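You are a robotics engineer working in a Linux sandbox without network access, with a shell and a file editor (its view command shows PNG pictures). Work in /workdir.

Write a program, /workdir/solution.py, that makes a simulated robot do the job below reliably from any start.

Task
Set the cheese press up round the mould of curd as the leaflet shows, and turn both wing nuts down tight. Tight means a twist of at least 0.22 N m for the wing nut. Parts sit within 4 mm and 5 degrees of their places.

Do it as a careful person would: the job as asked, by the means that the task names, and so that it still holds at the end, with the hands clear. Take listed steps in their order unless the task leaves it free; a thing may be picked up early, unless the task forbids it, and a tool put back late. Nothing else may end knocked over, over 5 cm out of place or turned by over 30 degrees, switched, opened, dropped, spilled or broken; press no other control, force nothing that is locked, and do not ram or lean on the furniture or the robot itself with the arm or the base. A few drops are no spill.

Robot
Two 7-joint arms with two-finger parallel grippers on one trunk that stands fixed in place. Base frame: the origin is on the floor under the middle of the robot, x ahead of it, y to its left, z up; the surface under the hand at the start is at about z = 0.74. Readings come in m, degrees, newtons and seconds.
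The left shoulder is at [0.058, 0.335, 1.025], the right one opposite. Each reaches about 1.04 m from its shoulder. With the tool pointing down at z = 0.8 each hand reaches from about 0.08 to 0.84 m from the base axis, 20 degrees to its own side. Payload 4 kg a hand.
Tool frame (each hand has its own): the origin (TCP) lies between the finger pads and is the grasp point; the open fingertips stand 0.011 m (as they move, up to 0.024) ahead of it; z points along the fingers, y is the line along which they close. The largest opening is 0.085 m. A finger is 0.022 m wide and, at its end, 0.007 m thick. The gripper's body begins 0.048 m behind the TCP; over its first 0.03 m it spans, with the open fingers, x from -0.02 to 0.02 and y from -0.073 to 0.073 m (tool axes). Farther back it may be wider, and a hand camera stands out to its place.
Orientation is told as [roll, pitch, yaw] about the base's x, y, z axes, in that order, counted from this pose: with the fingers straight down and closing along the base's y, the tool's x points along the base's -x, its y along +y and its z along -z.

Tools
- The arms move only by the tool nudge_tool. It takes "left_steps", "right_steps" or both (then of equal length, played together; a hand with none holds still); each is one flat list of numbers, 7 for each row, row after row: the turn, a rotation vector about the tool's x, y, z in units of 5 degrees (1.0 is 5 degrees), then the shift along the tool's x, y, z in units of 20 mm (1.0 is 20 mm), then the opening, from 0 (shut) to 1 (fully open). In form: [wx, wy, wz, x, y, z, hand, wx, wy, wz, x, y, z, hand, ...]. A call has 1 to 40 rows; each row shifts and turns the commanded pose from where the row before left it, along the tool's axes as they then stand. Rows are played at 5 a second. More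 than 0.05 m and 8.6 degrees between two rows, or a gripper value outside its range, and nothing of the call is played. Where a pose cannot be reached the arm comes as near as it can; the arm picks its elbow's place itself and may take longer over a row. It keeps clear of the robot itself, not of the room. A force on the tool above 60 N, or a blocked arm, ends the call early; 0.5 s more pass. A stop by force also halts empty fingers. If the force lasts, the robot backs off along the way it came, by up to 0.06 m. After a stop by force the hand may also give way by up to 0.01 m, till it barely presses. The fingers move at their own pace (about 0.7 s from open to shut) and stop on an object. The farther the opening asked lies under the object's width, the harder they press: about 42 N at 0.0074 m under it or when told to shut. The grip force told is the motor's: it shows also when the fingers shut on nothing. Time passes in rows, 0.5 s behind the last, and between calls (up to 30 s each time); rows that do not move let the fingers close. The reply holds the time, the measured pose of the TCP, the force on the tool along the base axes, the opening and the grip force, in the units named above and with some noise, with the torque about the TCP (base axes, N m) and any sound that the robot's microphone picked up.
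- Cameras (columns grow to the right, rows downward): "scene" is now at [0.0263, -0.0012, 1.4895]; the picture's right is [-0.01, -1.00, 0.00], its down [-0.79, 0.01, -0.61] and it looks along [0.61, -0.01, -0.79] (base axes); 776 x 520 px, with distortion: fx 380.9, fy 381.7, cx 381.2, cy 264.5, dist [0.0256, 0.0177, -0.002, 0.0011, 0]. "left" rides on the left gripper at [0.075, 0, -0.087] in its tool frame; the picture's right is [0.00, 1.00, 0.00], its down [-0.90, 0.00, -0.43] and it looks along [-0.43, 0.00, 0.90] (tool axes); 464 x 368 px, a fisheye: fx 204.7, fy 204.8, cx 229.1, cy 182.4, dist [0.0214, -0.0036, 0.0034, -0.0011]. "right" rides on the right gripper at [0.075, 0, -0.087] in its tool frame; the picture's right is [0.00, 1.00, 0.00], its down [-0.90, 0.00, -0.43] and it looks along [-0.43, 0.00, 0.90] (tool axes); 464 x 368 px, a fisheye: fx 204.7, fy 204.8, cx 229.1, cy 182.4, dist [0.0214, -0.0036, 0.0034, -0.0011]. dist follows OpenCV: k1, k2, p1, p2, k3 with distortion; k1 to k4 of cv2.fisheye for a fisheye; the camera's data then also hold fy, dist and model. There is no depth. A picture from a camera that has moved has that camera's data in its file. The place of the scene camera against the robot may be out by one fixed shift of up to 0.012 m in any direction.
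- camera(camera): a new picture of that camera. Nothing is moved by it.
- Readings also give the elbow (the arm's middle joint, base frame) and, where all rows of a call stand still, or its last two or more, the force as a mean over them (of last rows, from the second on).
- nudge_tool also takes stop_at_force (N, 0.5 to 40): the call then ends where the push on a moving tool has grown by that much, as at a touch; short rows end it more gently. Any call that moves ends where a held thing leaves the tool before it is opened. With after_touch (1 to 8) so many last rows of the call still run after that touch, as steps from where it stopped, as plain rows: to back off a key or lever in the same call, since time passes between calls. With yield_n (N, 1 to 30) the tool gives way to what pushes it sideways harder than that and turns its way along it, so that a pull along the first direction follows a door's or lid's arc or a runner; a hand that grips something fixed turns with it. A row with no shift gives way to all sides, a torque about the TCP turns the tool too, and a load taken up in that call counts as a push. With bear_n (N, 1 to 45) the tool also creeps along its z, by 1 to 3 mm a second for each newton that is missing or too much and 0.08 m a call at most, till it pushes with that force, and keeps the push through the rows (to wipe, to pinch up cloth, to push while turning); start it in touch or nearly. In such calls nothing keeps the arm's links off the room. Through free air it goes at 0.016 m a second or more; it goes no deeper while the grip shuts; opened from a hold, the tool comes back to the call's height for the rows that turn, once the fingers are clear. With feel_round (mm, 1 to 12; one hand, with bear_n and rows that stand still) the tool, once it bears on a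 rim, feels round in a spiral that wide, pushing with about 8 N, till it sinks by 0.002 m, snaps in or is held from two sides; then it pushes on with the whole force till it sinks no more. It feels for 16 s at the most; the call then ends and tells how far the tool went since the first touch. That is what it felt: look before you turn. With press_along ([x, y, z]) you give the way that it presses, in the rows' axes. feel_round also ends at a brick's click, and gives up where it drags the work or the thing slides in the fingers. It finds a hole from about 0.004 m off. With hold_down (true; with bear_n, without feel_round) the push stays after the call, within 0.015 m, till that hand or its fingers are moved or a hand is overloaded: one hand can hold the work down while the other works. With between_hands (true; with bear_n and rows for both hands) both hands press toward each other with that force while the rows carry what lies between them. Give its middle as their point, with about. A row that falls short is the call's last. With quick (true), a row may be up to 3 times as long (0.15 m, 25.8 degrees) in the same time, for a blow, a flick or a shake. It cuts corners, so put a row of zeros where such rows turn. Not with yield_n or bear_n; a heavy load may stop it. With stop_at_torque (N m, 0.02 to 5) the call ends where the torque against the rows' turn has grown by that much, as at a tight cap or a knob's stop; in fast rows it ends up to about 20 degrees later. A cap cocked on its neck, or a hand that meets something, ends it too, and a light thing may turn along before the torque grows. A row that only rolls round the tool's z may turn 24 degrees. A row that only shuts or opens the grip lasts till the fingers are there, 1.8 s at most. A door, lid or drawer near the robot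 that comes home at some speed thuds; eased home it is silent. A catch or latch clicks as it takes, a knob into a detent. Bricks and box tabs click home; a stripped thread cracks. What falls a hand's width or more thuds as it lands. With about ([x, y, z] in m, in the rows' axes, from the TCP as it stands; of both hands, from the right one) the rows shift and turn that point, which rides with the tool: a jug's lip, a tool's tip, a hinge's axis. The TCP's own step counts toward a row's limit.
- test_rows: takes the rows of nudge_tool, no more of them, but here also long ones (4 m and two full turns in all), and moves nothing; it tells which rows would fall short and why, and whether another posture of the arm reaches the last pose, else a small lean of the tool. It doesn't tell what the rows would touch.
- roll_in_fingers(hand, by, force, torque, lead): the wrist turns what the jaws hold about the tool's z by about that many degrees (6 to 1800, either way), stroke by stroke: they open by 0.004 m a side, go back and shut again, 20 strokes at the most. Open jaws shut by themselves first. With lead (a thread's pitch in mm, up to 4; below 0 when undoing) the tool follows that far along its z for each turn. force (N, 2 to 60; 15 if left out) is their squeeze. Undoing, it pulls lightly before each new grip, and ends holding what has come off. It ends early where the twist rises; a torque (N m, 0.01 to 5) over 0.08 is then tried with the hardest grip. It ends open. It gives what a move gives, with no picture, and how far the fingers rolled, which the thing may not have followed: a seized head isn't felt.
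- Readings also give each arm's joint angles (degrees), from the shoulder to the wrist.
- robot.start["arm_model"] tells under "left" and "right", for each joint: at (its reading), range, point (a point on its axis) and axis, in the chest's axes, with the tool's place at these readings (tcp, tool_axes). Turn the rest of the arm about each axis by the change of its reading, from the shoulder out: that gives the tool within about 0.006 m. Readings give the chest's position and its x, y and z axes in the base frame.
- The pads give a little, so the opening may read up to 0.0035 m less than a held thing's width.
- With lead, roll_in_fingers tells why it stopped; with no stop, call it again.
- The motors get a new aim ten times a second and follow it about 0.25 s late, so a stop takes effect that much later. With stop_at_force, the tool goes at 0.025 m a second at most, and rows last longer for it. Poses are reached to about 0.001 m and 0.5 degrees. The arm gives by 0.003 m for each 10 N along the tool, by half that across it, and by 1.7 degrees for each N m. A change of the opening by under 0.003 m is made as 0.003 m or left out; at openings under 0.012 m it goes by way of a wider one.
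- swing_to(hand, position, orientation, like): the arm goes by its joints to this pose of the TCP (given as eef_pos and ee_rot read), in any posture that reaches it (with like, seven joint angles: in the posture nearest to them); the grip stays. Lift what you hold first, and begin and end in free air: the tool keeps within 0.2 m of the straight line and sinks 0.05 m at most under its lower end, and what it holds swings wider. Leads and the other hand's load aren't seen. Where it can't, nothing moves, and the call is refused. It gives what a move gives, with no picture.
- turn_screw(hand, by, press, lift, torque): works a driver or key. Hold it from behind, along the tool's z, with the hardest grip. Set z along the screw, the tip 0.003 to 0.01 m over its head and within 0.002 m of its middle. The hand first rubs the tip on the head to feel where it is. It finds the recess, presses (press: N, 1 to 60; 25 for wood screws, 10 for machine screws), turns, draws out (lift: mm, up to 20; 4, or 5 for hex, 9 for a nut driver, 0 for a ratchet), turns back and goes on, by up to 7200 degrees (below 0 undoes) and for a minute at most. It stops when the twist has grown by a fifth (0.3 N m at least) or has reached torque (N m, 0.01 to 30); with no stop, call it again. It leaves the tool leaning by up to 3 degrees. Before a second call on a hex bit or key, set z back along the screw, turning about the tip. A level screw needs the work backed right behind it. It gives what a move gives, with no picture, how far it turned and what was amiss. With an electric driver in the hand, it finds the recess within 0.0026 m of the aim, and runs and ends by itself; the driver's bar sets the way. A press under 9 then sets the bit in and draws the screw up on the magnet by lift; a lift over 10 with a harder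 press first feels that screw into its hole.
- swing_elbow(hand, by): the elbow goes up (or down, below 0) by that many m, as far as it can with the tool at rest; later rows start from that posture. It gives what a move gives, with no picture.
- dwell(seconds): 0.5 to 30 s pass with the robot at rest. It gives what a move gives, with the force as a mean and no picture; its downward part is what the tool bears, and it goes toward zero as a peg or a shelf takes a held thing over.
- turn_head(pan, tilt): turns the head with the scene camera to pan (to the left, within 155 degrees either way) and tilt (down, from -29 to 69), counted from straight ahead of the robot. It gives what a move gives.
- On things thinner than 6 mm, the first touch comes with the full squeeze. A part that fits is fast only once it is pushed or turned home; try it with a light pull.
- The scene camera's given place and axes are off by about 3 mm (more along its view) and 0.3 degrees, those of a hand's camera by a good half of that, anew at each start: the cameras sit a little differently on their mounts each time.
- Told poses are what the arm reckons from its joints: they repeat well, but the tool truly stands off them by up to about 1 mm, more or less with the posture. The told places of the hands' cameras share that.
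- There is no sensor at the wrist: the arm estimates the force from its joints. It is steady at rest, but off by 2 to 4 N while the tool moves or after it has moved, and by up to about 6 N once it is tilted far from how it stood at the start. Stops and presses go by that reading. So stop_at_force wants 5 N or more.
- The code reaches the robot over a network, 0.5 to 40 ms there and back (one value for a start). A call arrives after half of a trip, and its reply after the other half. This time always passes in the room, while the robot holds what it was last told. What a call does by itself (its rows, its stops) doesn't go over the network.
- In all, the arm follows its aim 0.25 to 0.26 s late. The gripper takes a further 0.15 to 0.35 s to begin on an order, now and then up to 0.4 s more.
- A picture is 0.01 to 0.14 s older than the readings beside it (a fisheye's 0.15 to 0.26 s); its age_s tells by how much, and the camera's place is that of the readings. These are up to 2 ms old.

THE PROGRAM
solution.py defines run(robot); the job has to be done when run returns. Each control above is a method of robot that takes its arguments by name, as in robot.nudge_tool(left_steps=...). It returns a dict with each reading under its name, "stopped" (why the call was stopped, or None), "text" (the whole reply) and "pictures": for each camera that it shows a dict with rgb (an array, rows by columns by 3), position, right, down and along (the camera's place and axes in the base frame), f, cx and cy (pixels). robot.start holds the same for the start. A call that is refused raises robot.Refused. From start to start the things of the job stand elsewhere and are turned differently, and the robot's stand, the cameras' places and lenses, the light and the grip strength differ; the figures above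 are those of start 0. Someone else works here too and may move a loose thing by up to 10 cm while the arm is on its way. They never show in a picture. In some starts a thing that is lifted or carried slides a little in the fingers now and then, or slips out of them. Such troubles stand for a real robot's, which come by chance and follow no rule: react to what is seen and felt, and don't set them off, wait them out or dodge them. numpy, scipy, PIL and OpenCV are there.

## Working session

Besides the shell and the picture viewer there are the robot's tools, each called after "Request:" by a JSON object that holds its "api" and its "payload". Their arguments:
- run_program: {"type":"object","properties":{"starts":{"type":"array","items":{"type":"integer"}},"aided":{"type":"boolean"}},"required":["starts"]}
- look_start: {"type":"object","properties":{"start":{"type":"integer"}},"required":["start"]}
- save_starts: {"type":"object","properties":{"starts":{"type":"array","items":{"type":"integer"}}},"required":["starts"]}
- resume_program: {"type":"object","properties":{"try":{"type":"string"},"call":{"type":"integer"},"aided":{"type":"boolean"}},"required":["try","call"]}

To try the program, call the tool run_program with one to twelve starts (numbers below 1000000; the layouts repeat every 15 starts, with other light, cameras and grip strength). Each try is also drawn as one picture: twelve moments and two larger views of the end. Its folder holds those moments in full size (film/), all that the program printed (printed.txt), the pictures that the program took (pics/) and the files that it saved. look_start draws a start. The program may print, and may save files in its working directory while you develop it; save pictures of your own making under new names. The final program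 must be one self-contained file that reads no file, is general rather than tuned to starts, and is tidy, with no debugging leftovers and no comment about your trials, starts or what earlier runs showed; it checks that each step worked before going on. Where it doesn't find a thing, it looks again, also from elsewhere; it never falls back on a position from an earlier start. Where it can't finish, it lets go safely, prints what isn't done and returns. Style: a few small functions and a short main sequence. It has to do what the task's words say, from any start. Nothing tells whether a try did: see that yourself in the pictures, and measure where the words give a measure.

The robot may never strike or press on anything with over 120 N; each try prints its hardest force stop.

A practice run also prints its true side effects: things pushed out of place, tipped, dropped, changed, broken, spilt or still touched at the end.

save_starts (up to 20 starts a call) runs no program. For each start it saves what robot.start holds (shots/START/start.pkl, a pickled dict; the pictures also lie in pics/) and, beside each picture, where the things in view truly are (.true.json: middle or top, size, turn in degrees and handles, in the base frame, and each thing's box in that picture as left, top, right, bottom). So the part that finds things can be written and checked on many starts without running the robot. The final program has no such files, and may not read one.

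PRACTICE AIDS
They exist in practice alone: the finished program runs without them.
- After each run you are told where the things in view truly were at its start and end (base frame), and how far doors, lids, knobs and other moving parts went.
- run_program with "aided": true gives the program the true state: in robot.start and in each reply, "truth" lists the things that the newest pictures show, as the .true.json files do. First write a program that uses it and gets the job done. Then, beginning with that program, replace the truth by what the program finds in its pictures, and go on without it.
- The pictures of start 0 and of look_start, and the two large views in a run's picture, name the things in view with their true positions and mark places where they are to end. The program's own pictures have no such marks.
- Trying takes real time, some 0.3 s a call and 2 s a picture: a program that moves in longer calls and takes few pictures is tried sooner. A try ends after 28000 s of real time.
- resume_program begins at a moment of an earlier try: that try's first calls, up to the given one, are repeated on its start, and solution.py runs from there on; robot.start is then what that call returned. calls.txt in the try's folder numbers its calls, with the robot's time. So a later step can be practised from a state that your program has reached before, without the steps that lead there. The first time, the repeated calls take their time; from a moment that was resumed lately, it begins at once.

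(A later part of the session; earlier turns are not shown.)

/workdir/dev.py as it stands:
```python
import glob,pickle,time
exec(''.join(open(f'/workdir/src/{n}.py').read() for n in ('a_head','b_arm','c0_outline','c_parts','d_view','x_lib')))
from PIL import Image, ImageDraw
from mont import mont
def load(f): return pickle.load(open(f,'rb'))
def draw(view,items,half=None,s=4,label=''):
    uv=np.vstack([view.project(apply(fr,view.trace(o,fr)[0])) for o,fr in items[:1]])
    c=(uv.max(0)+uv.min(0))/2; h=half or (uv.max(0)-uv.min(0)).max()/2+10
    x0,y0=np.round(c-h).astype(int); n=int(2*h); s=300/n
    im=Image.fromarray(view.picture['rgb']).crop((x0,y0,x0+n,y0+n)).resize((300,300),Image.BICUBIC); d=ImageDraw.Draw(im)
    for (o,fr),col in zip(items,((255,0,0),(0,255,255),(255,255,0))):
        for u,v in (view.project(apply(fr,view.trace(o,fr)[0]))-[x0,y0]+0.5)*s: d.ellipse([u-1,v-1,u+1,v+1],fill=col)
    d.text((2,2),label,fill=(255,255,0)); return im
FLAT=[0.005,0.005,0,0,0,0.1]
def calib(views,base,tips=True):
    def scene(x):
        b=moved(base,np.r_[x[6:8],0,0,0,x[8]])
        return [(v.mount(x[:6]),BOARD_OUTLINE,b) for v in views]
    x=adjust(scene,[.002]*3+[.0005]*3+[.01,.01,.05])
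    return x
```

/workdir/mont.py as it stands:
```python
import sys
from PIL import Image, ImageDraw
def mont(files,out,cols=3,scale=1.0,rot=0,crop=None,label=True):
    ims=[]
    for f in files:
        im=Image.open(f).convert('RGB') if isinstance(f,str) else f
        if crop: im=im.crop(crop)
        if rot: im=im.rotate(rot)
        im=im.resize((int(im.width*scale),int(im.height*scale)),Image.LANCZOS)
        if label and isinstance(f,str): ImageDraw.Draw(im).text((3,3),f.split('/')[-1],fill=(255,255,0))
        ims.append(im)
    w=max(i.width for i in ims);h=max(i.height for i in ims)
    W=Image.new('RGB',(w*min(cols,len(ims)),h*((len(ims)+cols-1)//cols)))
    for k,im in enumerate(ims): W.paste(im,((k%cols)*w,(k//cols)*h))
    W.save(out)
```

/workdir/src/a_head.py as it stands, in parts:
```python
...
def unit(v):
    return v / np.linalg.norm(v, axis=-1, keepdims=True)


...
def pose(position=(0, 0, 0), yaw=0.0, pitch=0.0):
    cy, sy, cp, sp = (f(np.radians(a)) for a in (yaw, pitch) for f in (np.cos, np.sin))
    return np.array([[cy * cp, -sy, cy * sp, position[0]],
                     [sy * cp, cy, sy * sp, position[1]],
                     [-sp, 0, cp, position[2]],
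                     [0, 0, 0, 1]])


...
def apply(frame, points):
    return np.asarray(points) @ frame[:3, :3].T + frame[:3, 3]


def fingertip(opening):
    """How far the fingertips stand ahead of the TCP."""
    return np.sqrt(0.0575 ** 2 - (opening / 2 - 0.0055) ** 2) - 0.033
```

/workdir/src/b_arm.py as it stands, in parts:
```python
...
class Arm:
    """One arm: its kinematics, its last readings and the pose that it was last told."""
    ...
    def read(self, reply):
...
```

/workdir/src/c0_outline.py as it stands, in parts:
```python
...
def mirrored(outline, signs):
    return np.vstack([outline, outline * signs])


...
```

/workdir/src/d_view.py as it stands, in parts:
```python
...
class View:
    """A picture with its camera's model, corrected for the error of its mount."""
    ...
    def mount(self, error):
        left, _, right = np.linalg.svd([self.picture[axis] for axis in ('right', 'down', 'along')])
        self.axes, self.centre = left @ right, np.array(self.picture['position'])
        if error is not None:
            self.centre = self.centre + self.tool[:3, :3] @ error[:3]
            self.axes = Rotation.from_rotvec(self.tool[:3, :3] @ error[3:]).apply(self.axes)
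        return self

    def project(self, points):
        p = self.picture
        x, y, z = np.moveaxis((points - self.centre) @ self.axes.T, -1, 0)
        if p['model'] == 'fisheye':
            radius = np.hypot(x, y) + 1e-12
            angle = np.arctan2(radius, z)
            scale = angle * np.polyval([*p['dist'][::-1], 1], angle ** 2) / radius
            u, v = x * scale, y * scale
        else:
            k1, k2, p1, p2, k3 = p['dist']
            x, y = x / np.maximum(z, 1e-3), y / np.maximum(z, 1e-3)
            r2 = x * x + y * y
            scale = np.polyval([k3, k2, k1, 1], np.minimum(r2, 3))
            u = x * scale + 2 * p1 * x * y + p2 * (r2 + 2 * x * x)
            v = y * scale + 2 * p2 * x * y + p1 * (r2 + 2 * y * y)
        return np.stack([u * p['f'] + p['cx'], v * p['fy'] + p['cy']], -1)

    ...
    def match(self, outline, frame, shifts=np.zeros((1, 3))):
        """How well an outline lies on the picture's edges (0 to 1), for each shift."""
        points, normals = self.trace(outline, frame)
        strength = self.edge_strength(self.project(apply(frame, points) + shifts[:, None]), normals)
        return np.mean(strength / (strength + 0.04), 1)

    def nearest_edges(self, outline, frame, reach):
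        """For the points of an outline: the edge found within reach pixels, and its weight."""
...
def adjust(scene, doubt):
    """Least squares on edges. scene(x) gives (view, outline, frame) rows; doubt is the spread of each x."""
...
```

View /workdir/pics/a.png

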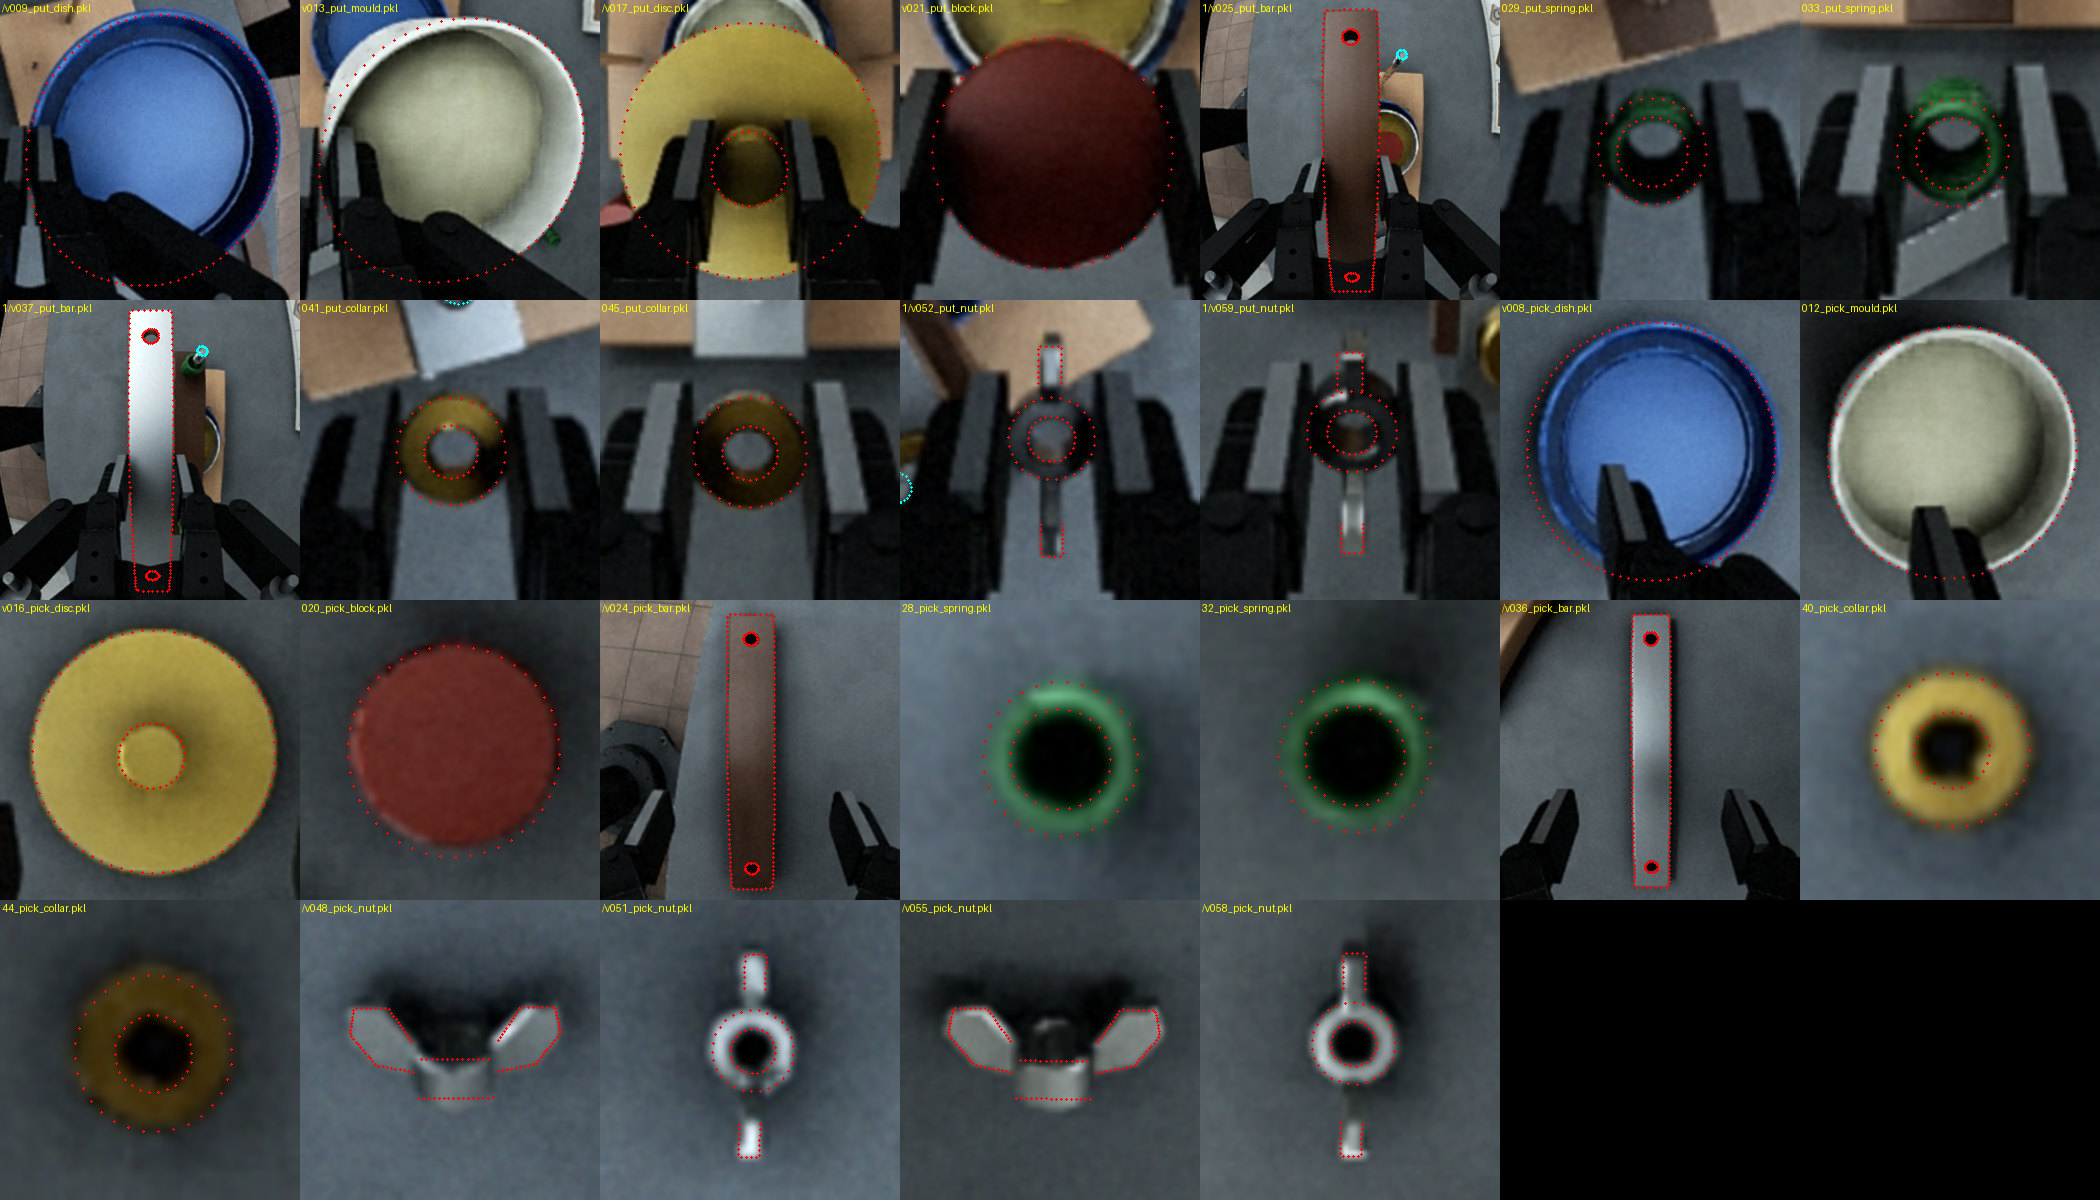

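```bash
cd /workdir; cat > t4.py <<'E'
exec(open('dev.py').read())
def fingers(w):
    t=fingertip(w); y=w/2
    segs=[((0.011,y,t),(-0.011,y,t)),((0.011,y,t),(0.011,y,t-0.035)),((-0.011,y,t),(-0.011,y,t-0.035)),((0.011,y,t),(0.011,y+.007,t)),((0.011,y+.007,t),(0.011,y+.007,t-0.035))]
    rows=[]
    for a,b in segs:
        a,b=np.array(a),np.array(b); n=int(np.linalg.norm(b-a)/0.001)
        rows+=[(a+(b-a)*(k+.5)/n,unit(b-a),[0,0,-1]) for k in range(n)]
    return mirrored(np.array(rows),[1,-1,1])
class R: pass
ims=[]
for s in (0,1,2,3):
    r=R(); r.start=pickle.load(open(f'shots/{s}/start.pkl','rb'))
    for side in ('left',):
        a=Arm(r,side); v=View(r.start['pictures'][side],a.pose)
        for x0 in (100,270):
            im=Image.fromarray((255*(v.picture['rgb']/255.)**0.55).astype('uint8')).crop((x0,190,x0+90,290)).resize((450,500),Image.BICUBIC); d=ImageDraw.Draw(im)
            for u,w in (v.project(apply(a.pose,fingers(a.width)[:,0]))-[x0,190]+.5)*5: d.ellipse([u-1,w-1,u+1,w+1],fill=(255,0,0))
            ims.append(im)
mont(ims,'pics/a.png',4)
E
python3 t4.py
```

```text
(no output)
```

View /workdir/pics/a.png

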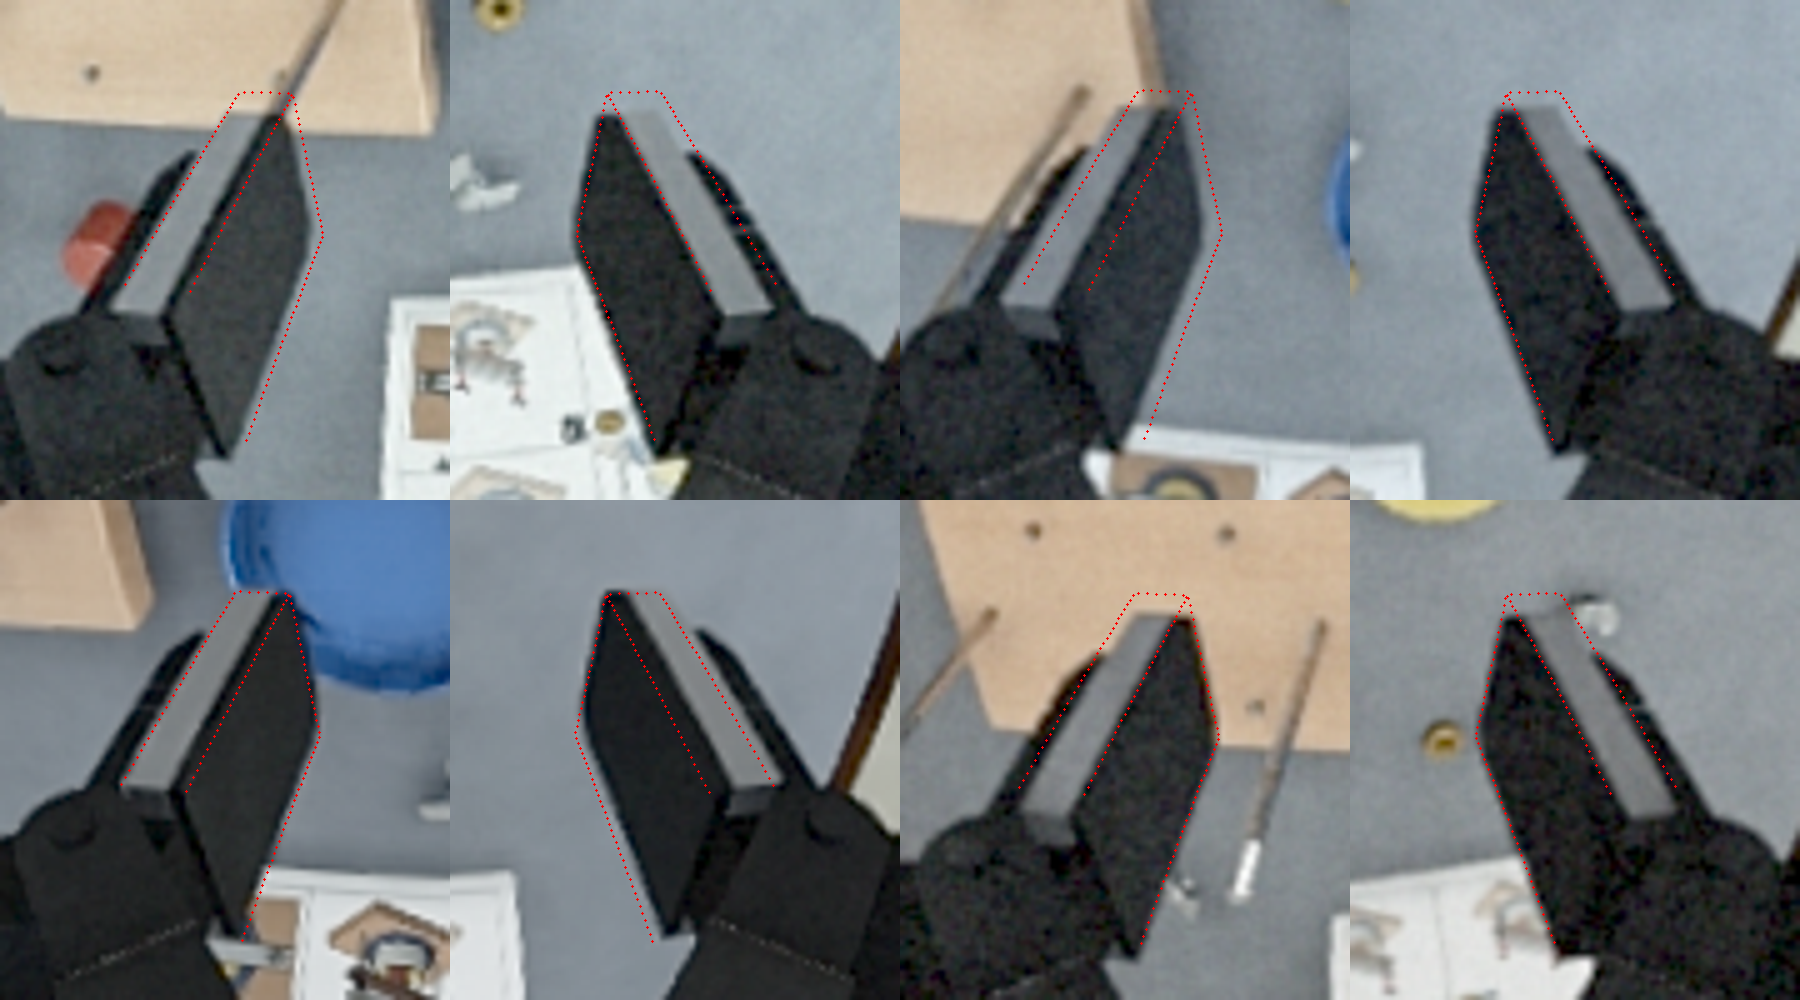

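```bash
cd /workdir; cat > t4.py <<'E'
exec(open('dev.py').read())
def fingers(w,m):
    t=fingertip(w)+m[0]; y=w/2+m[1]; a=0.011+m[2]; r=0.002+m[3]; o=0.0065+m[4]; L=0.0375+m[5]; b=0.011+m[6]
    segs=[((a,y,t),(-a,y,t)),((-a,y,t-.001),(-a,y,t-0.033)),((b,y+r,t),(b,y+r,t-0.036)),((b,y+o,t-0.012),(b,y+o,t-0.036)),((b,y+r,t-L),(b,y+o,t-L)),((b,y,t),(b,y+o,t))]
    rows=[]
    for (p,q),n in zip(segs,(20,25,25,18,8,8)):
        p,q=np.array(p),np.array(q)
        rows+=[(p+(q-p)*(k+1)/(n+1),unit(q-p),[0,0,-1]) for k in range(n)]
    return mirrored(np.array(rows),[1,-1,1])
class R: pass
V=[]
for s in range(15):
    r=R(); r.start=pickle.load(open(f'shots/{s}/start.pkl','rb'))
    for side in ('left','right'):
        a=Arm(r,side); V.append((View(r.start['pictures'][side],a.pose),a))
m=np.zeros(7)
def cal(v,a,m,ang=0.002):
    o=fingers(a.width,m); v.mount(None)
    g=np.arange(-5,5.1,.5)/1000
    S=np.array([(x,y,z) for x in g for y in g for z in np.arange(-4,4.1,1)/1000])
    sc=v.match(o,a.pose,S@a.pose[:3,:3].T); e0=np.r_[-S[sc.argmax()],0,0,0]
    x=adjust(lambda x:[(v.mount(e0+x),o,a.pose)],[.002]*3+[ang]*3)
    v.mount(e0+x); return e0+x,v.match(o,a.pose)[0]
for it in range(4):
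    E=[cal(v,a,m) for v,a in V]; X=np.array([e for e,_ in E])
    print('mean',X.mean(0)*1000,'sd',X.std(0)*1000,'match',np.round(min(s for _,s in E),2),np.round(np.mean([s for _,s in E]),2))
    F=[v.nearest_edges(fingers(a.width,m),a.pose,1.5) for v,a in V]
    def res(p):
        mm=p[:7]; out=[]
        for k,((v,a),(pts,n,e,w)) in enumerate(zip(V,F)):
            v.mount(p[7+6*k:13+6*k]); er=w*np.sum((v.project(apply(a.pose,fingers(a.width,mm)[:,0]))-e)*n,1)/.3
            out+=[np.sign(er)*np.sqrt(np.log1p(er**2))/2,p[7+6*k:13+6*k]/[.0015,.0015,.0015,.003,.003,.003]]
        return np.concatenate(out+[mm/.002])
    from scipy.sparse import lil_matrix
    n=len(F[0][0])+6; J=lil_matrix((n*30+7,187)); J[:,:7]=1
    for k in range(30): J[n*k:n*k+n,7+6*k:13+6*k]=1
    p=least_squares(res,np.r_[m,X.ravel()],jac_sparsity=J,x_scale=.001,max_nfev=25).x; m=p[:7]; print('model',m*1000, p[7:].reshape(-1,6).mean(0)*1000)
print(np.round(X*1000,1)[:6])
ims=[]
for v,a in V[:8:2]:
    cal(v,a,m)
    for x0 in (100,270):
        im=Image.fromarray((255*(v.picture['rgb']/255.)**0.55).astype('uint8')).crop((x0,190,x0+90,290)).resize((450,500),Image.BICUBIC); d=ImageDraw.Draw(im)
        for u,w in (v.project(apply(a.pose,fingers(a.width,m)[:,0]))-[x0,190]+.5)*5: d.ellipse([u-1,w-1,u+1,w+1],fill=(255,0,0))
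        ims.append(im)
mont(ims,'pics/a.png',4)
E
time python3 t4.py
```

```text
mean [-0.8548  0.238   0.4821 -0.1149 -0.3282 -0.1361] sd [1.3274 1.0549 1.906  1.1048 0.2107 1.0131] match 0.58 0.66
model [-1.0537 -0.2625 -1.5062 -0.7781 -0.0521 -0.2781  1.1684] [-0.0392  0.2089  0.0195 -0.2702 -0.0723 -0.2995]
mean [ 0.0265  0.2317 -0.0521 -0.1984  0.1834 -0.1122] sd [1.3303 1.0543 1.8962 1.1201 0.3231 1.022 ] match 0.67 0.74
model [-1.0163 -0.2434 -1.4605 -0.9302  0.0639 -0.4258  0.9726] [-0.0426  0.2114  0.0188 -0.3362 -0.0811 -0.2613]
mean [-0.0453  0.2339  0.0204 -0.1907 -0.0884 -0.1576] sd [1.3142 1.0498 1.902  1.1333 0.3832 0.9902] match 0.68 0.74
model [-0.9948 -0.2314 -1.4319 -0.9099  0.0911 -0.4476  0.9226] [-0.0429  0.213   0.0184 -0.3025 -0.1029 -0.3002]
mean [-0.0462  0.2346  0.0187 -0.2008 -0.0957 -0.1559] sd [1.3148 1.0494 1.9069 1.1263 0.375  0.9935] match 0.68 0.74
model [-0.9872 -0.2269 -1.4239 -0.9184  0.0814 -0.4368  0.9285] [-0.0431  0.2127  0.0182 -0.2985 -0.0963 -0.3127]
[[ 0.9  1.   0.1 -1.  -0.2  0.8]
 [-0.9  0.7 -3.6  1.6 -0.  -2.3]
 [-0.3  1.3  0.5 -1.4  0.2  0.9]
 [-0.2  2.3  4.2 -0.6 -0.5 -0.5]
 [-1.1 -0.4 -1.7 -1.4 -0.2  1.4]
 [-1.  -1.  -0.1 -0.9  0.2  0.3]]
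real	0m38.211s
user	0m37.195s
sys	0m1.616s
```

View /workdir/pics/a.png

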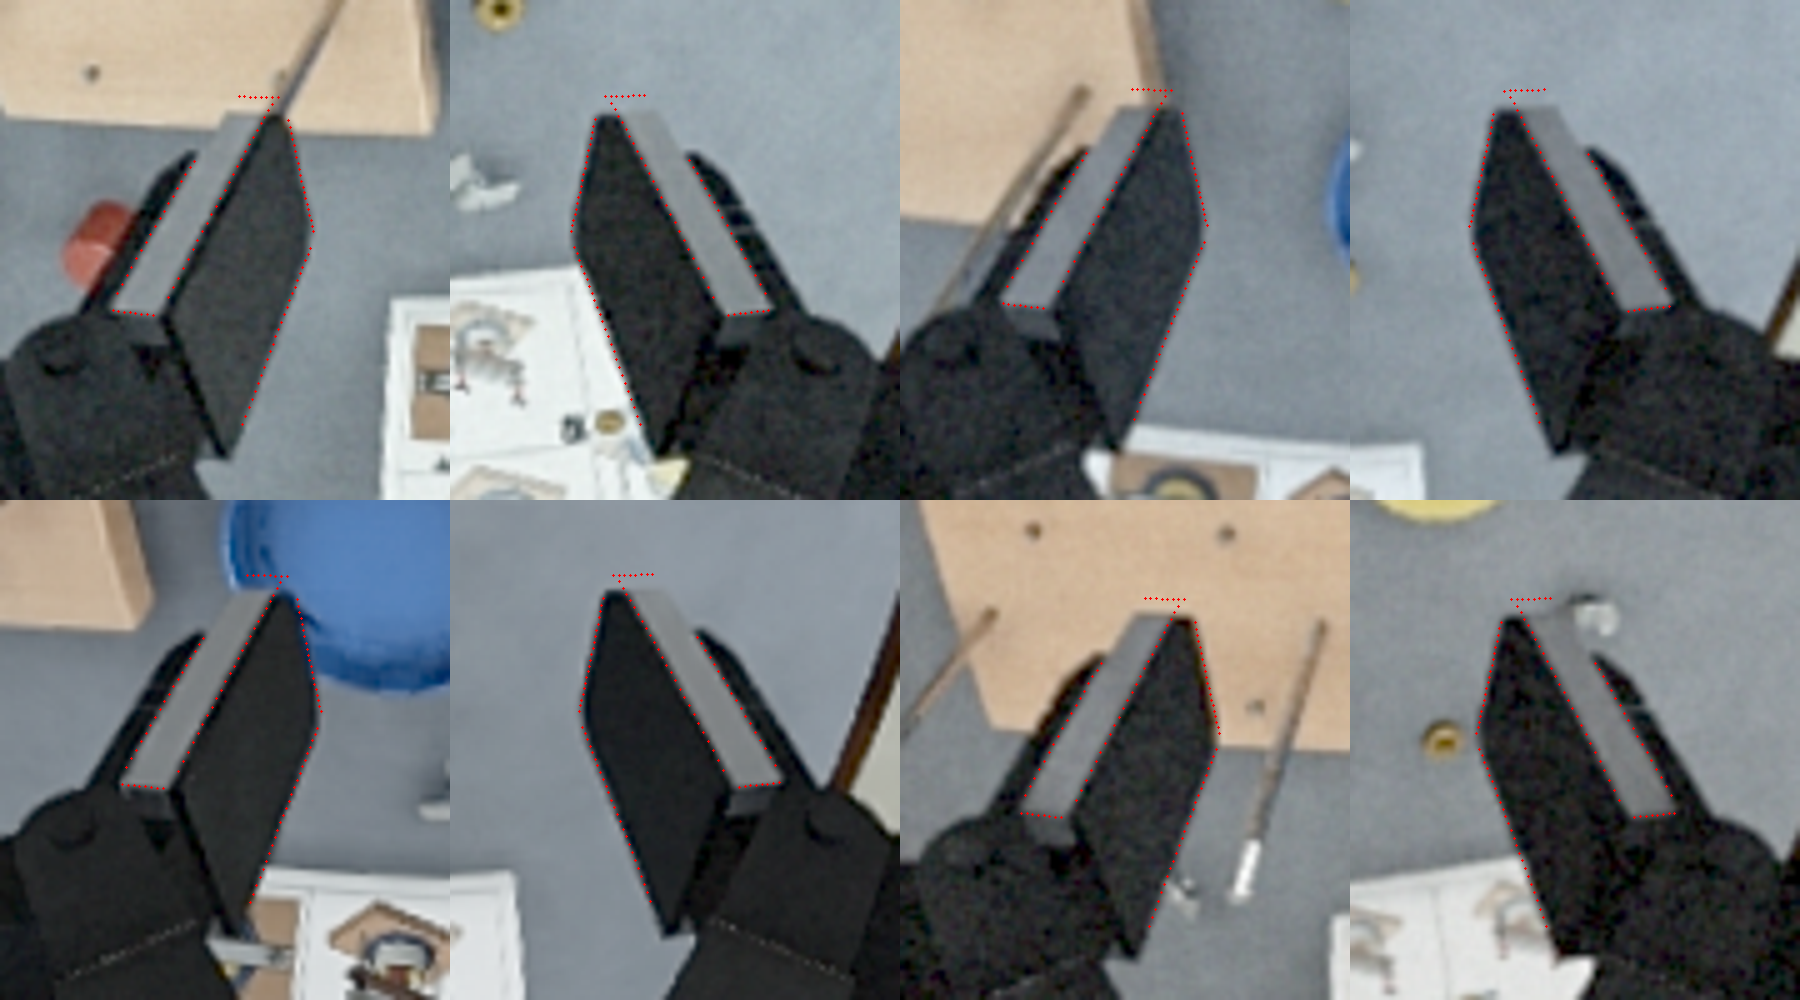

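```bash
cd /workdir; sed -i 's/^m=np.zeros(7)/m=np.array([-.002,0,0,-.0005,0,0,0])/; s/out+\[mm\/.002\]/out+[mm\/[.003,.002,.00003,.002,.002,.002,.00003]]/' t4.py; time python3 t4.py
```

```text
mean [-0.8043  0.2368 -1.5878 -0.1166 -0.046  -0.1323] sd [1.3329 1.0584 1.9058 1.1077 0.2744 1.0155] match 0.63 0.71
model [ 0.6223  0.4764 -0.0013 -0.944   0.0898  0.3286 -0.0006] [-0.0642  0.21   -0.0049 -0.2749 -0.0481 -0.3102]
mean [-0.045   0.2367 -0.0182 -0.1477 -0.049  -0.1672] sd [1.3352 1.0674 1.9248 1.1226 0.3592 0.9491] match 0.67 0.72
model [ 0.6366  0.4835 -0.0023 -0.9853  0.0954  0.3193 -0.0018] [-0.0387  0.2184 -0.0051 -0.2578 -0.0728 -0.2814]
mean [-0.0419  0.2392 -0.0017 -0.1478 -0.1241 -0.1588] sd [1.3333 1.0661 1.9293 1.1152 0.3603 0.9552] match 0.67 0.72
model [ 0.6346  0.4843 -0.0022 -0.987   0.0941  0.3205 -0.0018] [-0.0389  0.2203 -0.005  -0.2207 -0.0891 -0.295 ]
mean [-0.0407  0.2402 -0.0062 -0.1329 -0.1228 -0.1528] sd [1.3298 1.0667 1.9288 1.1081 0.3634 0.9591] match 0.67 0.72
model [ 0.6357  0.4838 -0.0022 -0.9878  0.0923  0.3232 -0.0017] [-0.0406  0.2194 -0.005  -0.2385 -0.0873 -0.2905]
[[ 0.9  1.   0.1 -1.  -0.4  0.9]
 [-0.9  0.7 -3.7  1.6  0.1 -2.2]
 [-0.3  1.3  0.5 -1.6  0.2  0.6]
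 [-0.2  2.4  4.3 -0.4 -0.7 -0.2]
 [-1.1 -0.4 -1.7 -1.3 -0.2  1.2]
 [-1.  -1.  -0.2 -1.1  0.3  0.5]]
real	0m35.605s
user	0m34.650s
sys	0m1.561s
```

View /workdir/pics/a.png

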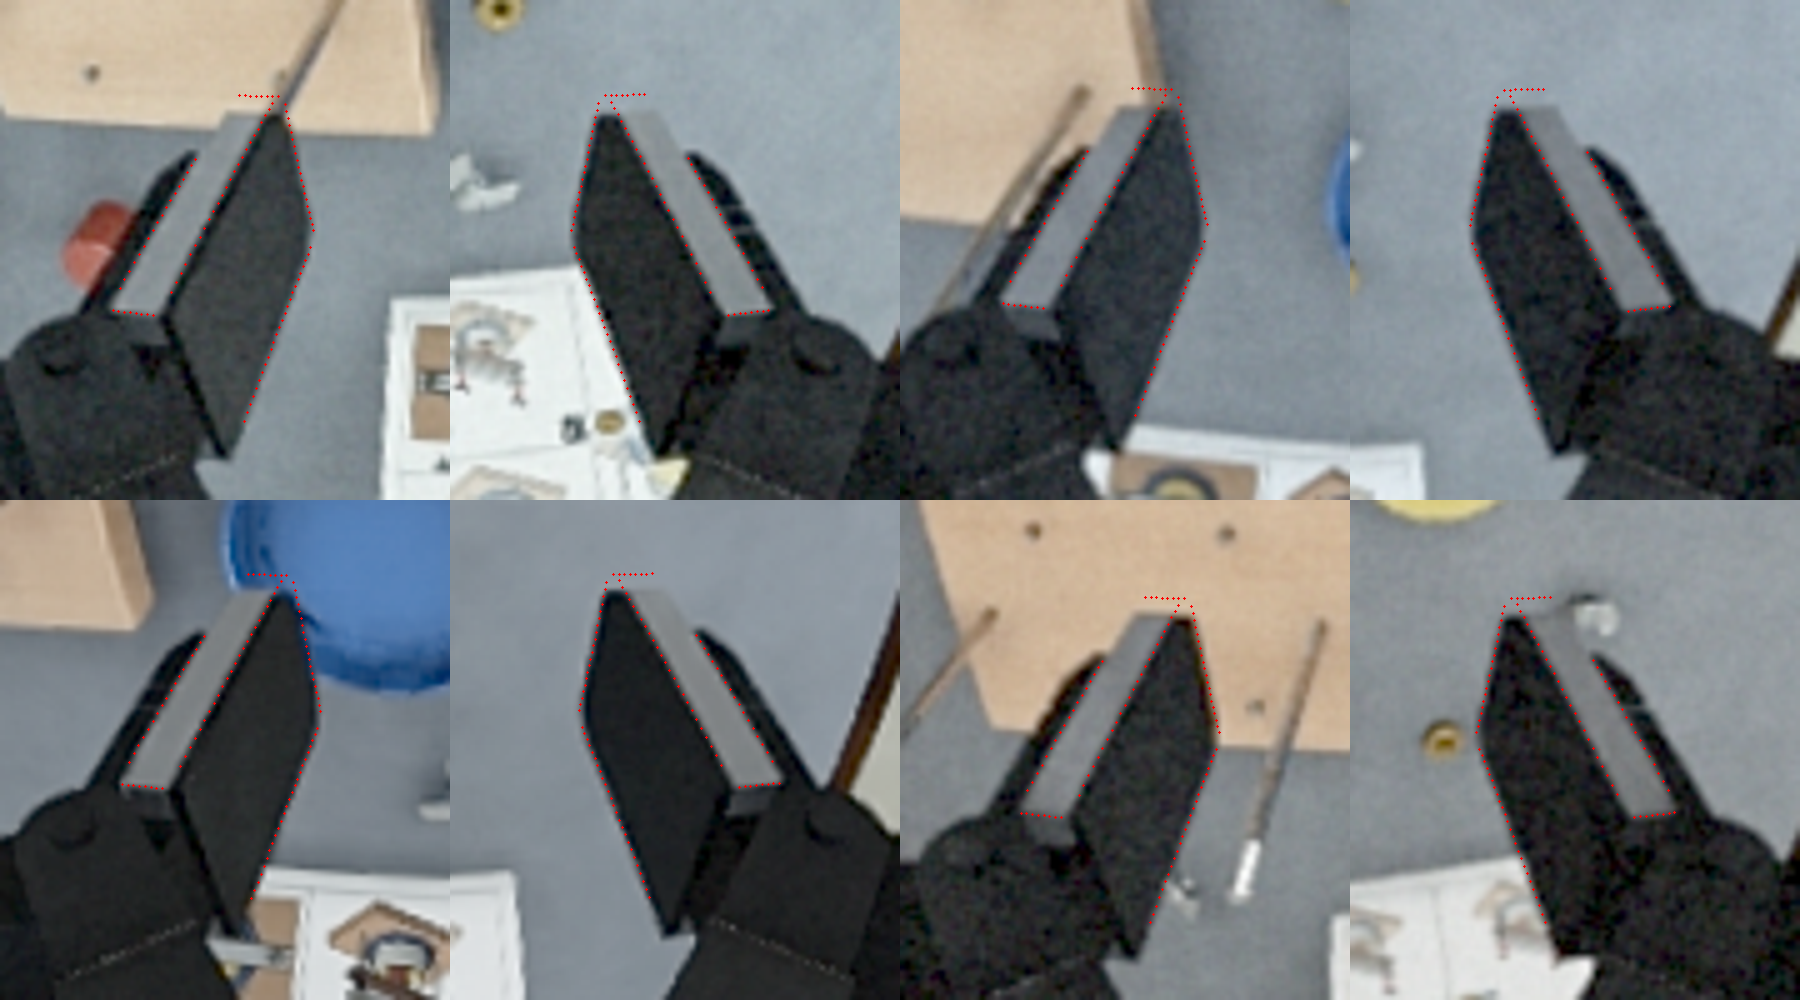

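Request:
{"api": "save_starts", "payload": {"starts": [15,16,17,18,19,20,21,22,23,24,25,26,27,28,29,30,31,32,33,34]}}

```text
shots/15: start.pkl, pics/000_scene.true.json, pics/000_right.true.json, pics/000_left.true.json
shots/16: start.pkl, pics/000_scene.true.json, pics/000_right.true.json, pics/000_left.true.json
shots/17: start.pkl, pics/000_scene.true.json, pics/000_right.true.json, pics/000_left.true.json
shots/18: start.pkl, pics/000_scene.true.json, pics/000_right.true.json, pics/000_left.true.json
shots/19: start.pkl, pics/000_scene.true.json, pics/000_right.true.json, pics/000_left.true.json
shots/20: start.pkl, pics/000_scene.true.json, pics/000_right.true.json, pics/000_left.true.json
shots/21: start.pkl, pics/000_scene.true.json, pics/000_right.true.json, pics/000_left.true.json
shots/22: start.pkl, pics/000_scene.true.json, pics/000_right.true.json, pics/000_left.true.json
shots/23: start.pkl, pics/000_scene.true.json, pics/000_right.true.json, pics/000_left.true.json
shots/24: start.pkl, pics/000_scene.true.json, pics/000_right.true.json, pics/000_left.true.json
shots/25: start.pkl, pics/000_scene.true.json, pics/000_right.true.json, pics/000_left.true.json
shots/26: start.pkl, pics/000_scene.true.json, pics/000_right.true.json, pics/000_left.true.json
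shots/27: start.pkl, pics/000_scene.true.json, pics/000_right.true.json, pics/000_left.true.json
shots/28: start.pkl, pics/000_scene.true.json, pics/000_right.true.json, pics/000_left.true.json
shots/29: start.pkl, pics/000_scene.true.json, pics/000_right.true.json, pics/000_left.true.json
shots/30: start.pkl, pics/000_scene.true.json, pics/000_right.true.json, pics/000_left.true.json
shots/31: start.pkl, pics/000_scene.true.json, pics/000_right.true.json, pics/000_left.true.json
shots/32: start.pkl, pics/000_scene.true.json, pics/000_right.true.json, pics/000_left.true.json
shots/33: start.pkl, pics/000_scene.true.json, pics/000_right.true.json, pics/000_left.true.json
shots/34: start.pkl, pics/000_scene.true.json, pics/000_right.true.json, pics/000_left.true.json
```

Request:
{"api": "save_starts", "payload": {"starts": [35,36,37,38,39,40,41,42,43,44,45,46,47,48,49,50,51,52,53,54]}}

```text
shots/35: start.pkl, pics/000_scene.true.json, pics/000_right.true.json, pics/000_left.true.json
shots/36: start.pkl, pics/000_scene.true.json, pics/000_right.true.json, pics/000_left.true.json
shots/37: start.pkl, pics/000_scene.true.json, pics/000_right.true.json, pics/000_left.true.json
shots/38: start.pkl, pics/000_scene.true.json, pics/000_right.true.json, pics/000_left.true.json
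shots/39: start.pkl, pics/000_scene.true.json, pics/000_right.true.json, pics/000_left.true.json
shots/40: start.pkl, pics/000_scene.true.json, pics/000_right.true.json, pics/000_left.true.json
shots/41: start.pkl, pics/000_scene.true.json, pics/000_right.true.json, pics/000_left.true.json
shots/42: start.pkl, pics/000_scene.true.json, pics/000_right.true.json, pics/000_left.true.json
shots/43: start.pkl, pics/000_scene.true.json, pics/000_right.true.json, pics/000_left.true.json
shots/44: start.pkl, pics/000_scene.true.json, pics/000_right.true.json, pics/000_left.true.json
shots/45: start.pkl, pics/000_scene.true.json, pics/000_right.true.json, pics/000_left.true.json
shots/46: start.pkl, pics/000_scene.true.json, pics/000_right.true.json, pics/000_left.true.json
shots/47: start.pkl, pics/000_scene.true.json, pics/000_right.true.json, pics/000_left.true.json
shots/48: start.pkl, pics/000_scene.true.json, pics/000_right.true.json, pics/000_left.true.json
shots/49: start.pkl, pics/000_scene.true.json, pics/000_right.true.json, pics/000_left.true.json
shots/50: start.pkl, pics/000_scene.true.json, pics/000_right.true.json, pics/000_left.true.json
shots/51: start.pkl, pics/000_scene.true.json, pics/000_right.true.json, pics/000_left.true.json
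shots/52: start.pkl, pics/000_scene.true.json, pics/000_right.true.json, pics/000_left.true.json
shots/53: start.pkl, pics/000_scene.true.json, pics/000_right.true.json, pics/000_left.true.json
shots/54: start.pkl, pics/000_scene.true.json, pics/000_right.true.json, pics/000_left.true.json
```

```bash
cd /workdir; cat > t4.py <<'E'
exec(open('dev.py').read())
def fingers(w,m):
    t=fingertip(w)+m[0]; y=w/2+m[1]; a=0.011+m[2]; r=0.002+m[3]; o=0.0065+m[4]; L=0.0375+m[5]; b=0.011+m[6]
    segs=[((a-.002,y,t),(-a,y,t)),((-a,y,t-.001),(-a,y,t-0.033)),((b,y+r,t-.002),(b,y+r,t-0.034)),((b,y+o,t-0.012),(b,y+o,t-0.034)),((b,y+r,t-L),(b,y+o,t-L)),((b,y,t+m[7]),(b,y+o,t+m[7]))]
    rows=[]
    for (p,q),n in zip(segs,(20,25,25,18,8,10)):
        p,q=np.array(p),np.array(q)
        rows+=[(p+(q-p)*(k+1)/(n+1),unit(q-p),[0,0,-1]) for k in range(n)]
    return mirrored(np.array(rows),[1,-1,1])
class R: pass
V=[]
for s in range(55):
    r=R(); r.start=pickle.load(open(f'shots/{s}/start.pkl','rb'))
    for side in ('left','right'):
        a=Arm(r,side); V.append((View(r.start['pictures'][side],a.pose),a))
m=np.array([.0006,.0005,0,-.001,0,.0003,0,-.003]); K=len(V)
def cal(v,a,m,ang=0.002):
    o=fingers(a.width,m); v.mount(None)
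    g=np.arange(-5,5.1,.5)/1000
    S=np.array([(x,y,z) for x in g for y in g for z in np.arange(-6,6.1,1)/1000])
    sc=v.match(o,a.pose,S@a.pose[:3,:3].T); e0=np.r_[-S[sc.argmax()],0,0,0]
    x=adjust(lambda x:[(v.mount(e0+x),o,a.pose)],[.002]*3+[ang]*3)
    v.mount(e0+x); return e0+x,v.match(o,a.pose)[0]
for it in range(2):
    E=[cal(v,a,m) for v,a in V]; X=np.array([e for e,_ in E])
    print('mean',X.mean(0)*1000,'sd',X.std(0)*1000,'max',abs(X).max(0)*1000,'match',np.round(min(s for _,s in E),2),np.round(np.mean([s for _,s in E]),2))
    F=[v.nearest_edges(fingers(a.width,m),a.pose,1.5) for v,a in V]
    def res(p):
        mm=p[:8]; out=[]; O=fingers(.0851,mm)[:,0]
        for k,((v,a),(pts,n,e,w)) in enumerate(zip(V,F)):
            v.mount(p[8+6*k:14+6*k]); er=w*np.sum((v.project(apply(a.pose,O))-e)*n,1)/.3
            out+=[np.sign(er)*np.sqrt(np.log1p(er**2))/2,p[8+6*k:14+6*k]/[.0015,.0015,.0015,.003,.003,.003]]
        return np.concatenate(out+[mm/[.003,.002,.00003,.002,.002,.002,.00003,.01]])
    from scipy.sparse import lil_matrix
    n=len(F[0][0])+6; J=lil_matrix((n*K+8,8+6*K)); J[:,:8]=1
    for k in range(K): J[n*k:n*k+n,8+6*k:14+6*k]=1
    p=least_squares(res,np.r_[m,X.ravel()],jac_sparsity=J,x_scale=.001,max_nfev=25).x; m=p[:8]; print('model',m*1000, p[8:].reshape(-1,6).mean(0)*1000)
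print(np.round(X*1000,1)[:6], set(a.width for v,a in V))
ims=[]
for v,a in V[:8:2]:
    cal(v,a,m)
    for x0 in (100,270):
        im=Image.fromarray((255*(v.picture['rgb']/255.)**0.55).astype('uint8')).crop((x0,190,x0+90,290)).resize((270,300),Image.BICUBIC); d=ImageDraw.Draw(im)
        for u,w in (v.project(apply(a.pose,fingers(a.width,m)[:,0]))-[x0,190]+.5)*3: d.point([u,w],fill=(255,0,0))
        ims.append(im)
mont(ims,'pics/a.png',4)
E
time python3 t4.py
```

```text
mean [-0.2253  0.3269 -0.0841 -0.1848  0.282  -0.1367] sd [1.2876 1.0519 1.8746 1.1229 0.4418 1.0541] max [3.4203 3.1717 5.7922 3.2462 1.2134 2.9148] match 0.7 0.77
model [ 0.7871  0.5726 -0.0004 -0.9748  0.1285  0.3503  0.0035 -3.3534] [-0.0871  0.3149 -0.0015 -0.3174 -0.063  -0.1556]
mean [-0.0183  0.3405 -0.1161 -0.1803 -0.1279 -0.0158] sd [1.291  1.0549 1.8754 1.1519 0.4727 1.0124] max [3.6194 3.1825 5.7939 3.3436 1.3459 2.6361] match 0.7 0.77
model [ 0.7929  0.5754 -0.0004 -0.9762  0.1267  0.3525  0.0034 -3.378 ] [-0.0862  0.3178 -0.0015 -0.3197 -0.0708 -0.1335]
[[ 1.   1.   0.  -0.9 -0.1  0.6]
 [-0.7  0.7 -3.8  1.9  0.2 -2.6]
 [-0.1  1.3  0.5 -1.6  0.9  0.9]
 [ 0.   2.4  4.3 -0.4 -1.1 -0.3]
 [-0.9 -0.4 -1.7 -1.4 -0.7  1.2]
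 [-0.8 -1.  -0.2 -0.9  0.3  0.2]] {0.0851, 0.085, 0.0852, 0.0853}
real	0m52.074s
user	0m51.147s
sys	0m4.779s
```

View /workdir/pics/a.png

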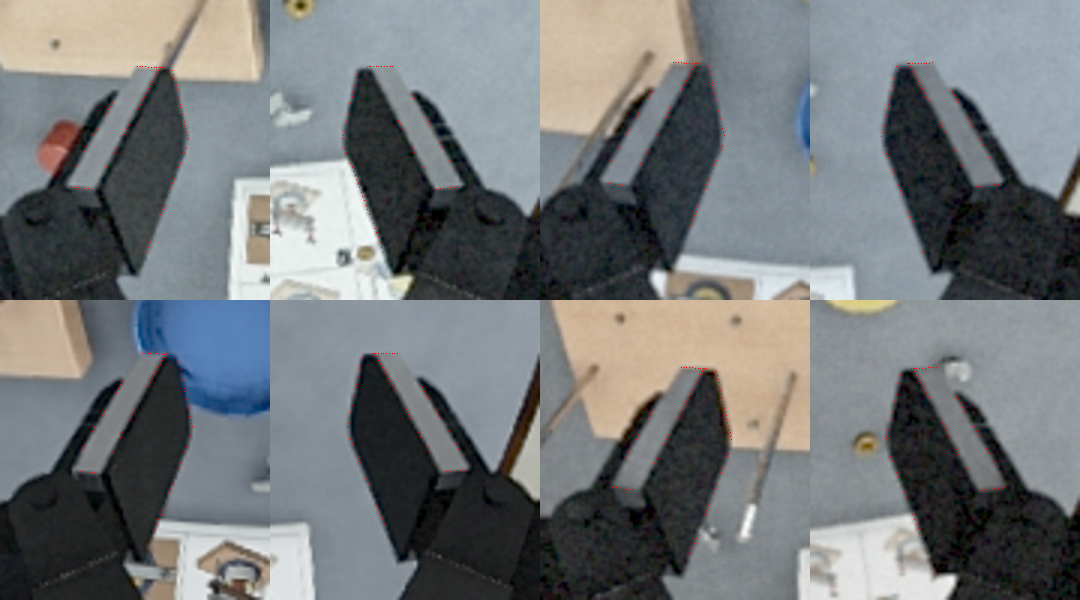

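```bash
cd /workdir; sed -i "s/return np.stack(\[u \* p\['f'\] + p\['cx'\], v \* p\['fy'\] + p\['cy'\]\], -1)/return np.stack([u * p['f'] + p['cx'], v * p['fy'] + p['cy']], -1) - 0.5/" src/d_view.py; grep -n "p\['cx'\]" src/d_view.py; sed -i 's/for it in range(2)/for it in range(3)/' t4.py; python3 t4.py
```

```text
36:        return np.stack([u * p['f'] + p['cx'], v * p['fy'] + p['cy']], -1) - 0.5
mean [-0.0264  0.0595  0.0399  0.3472  0.4871 -0.2635] sd [1.289  1.0571 1.8743 1.1412 0.4347 1.0397] max [3.6175 2.9227 5.6423 2.9762 1.4724 2.9746] match 0.7 0.77
model [ 0.38    0.465  -0.0005 -1.0055  0.0812  0.2403  0.0032 -3.4288] [-0.0815  0.078  -0.0006  0.4172  0.0575 -0.1494]
mean [-0.0082  0.0733 -0.1129  0.3536 -0.0477 -0.1296] sd [1.2908 1.0537 1.8693 1.1566 0.4678 1.0304] max [3.6142 2.9309 5.7796 2.7783 1.321  2.8956] match 0.7 0.77
model [ 0.3792  0.4651 -0.0005 -1.0068  0.0824  0.2377  0.0031 -3.4457] [-0.0809  0.0791 -0.0006  0.4074  0.0511 -0.1291]
mean [-0.0071  0.074  -0.1129  0.3536 -0.0667 -0.1231] sd [1.2896 1.0533 1.8697 1.16   0.4655 1.0291] max [3.6266 2.9293 5.7781 2.7691 1.3772 2.8079] match 0.7 0.77
model [ 0.3794  0.465  -0.0005 -1.0069  0.0819  0.2369  0.0031 -3.4433] [-0.0812  0.0791 -0.0006  0.4094  0.0492 -0.1304]
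[[ 1.   0.7  0.  -0.4 -0.1  0.5]
 [-0.7  0.4 -3.7  2.6  0.3 -2.8]
 [-0.1  1.1  0.5 -1.1  1.   0.9]
 [-0.   2.1  4.2  0.  -0.9 -0.2]
 [-0.9 -0.6 -1.7 -0.9 -0.6  1.1]
 [-0.8 -1.3 -0.2 -0.5  0.2 -0.1]] {0.0851, 0.085, 0.0852, 0.0853}
```

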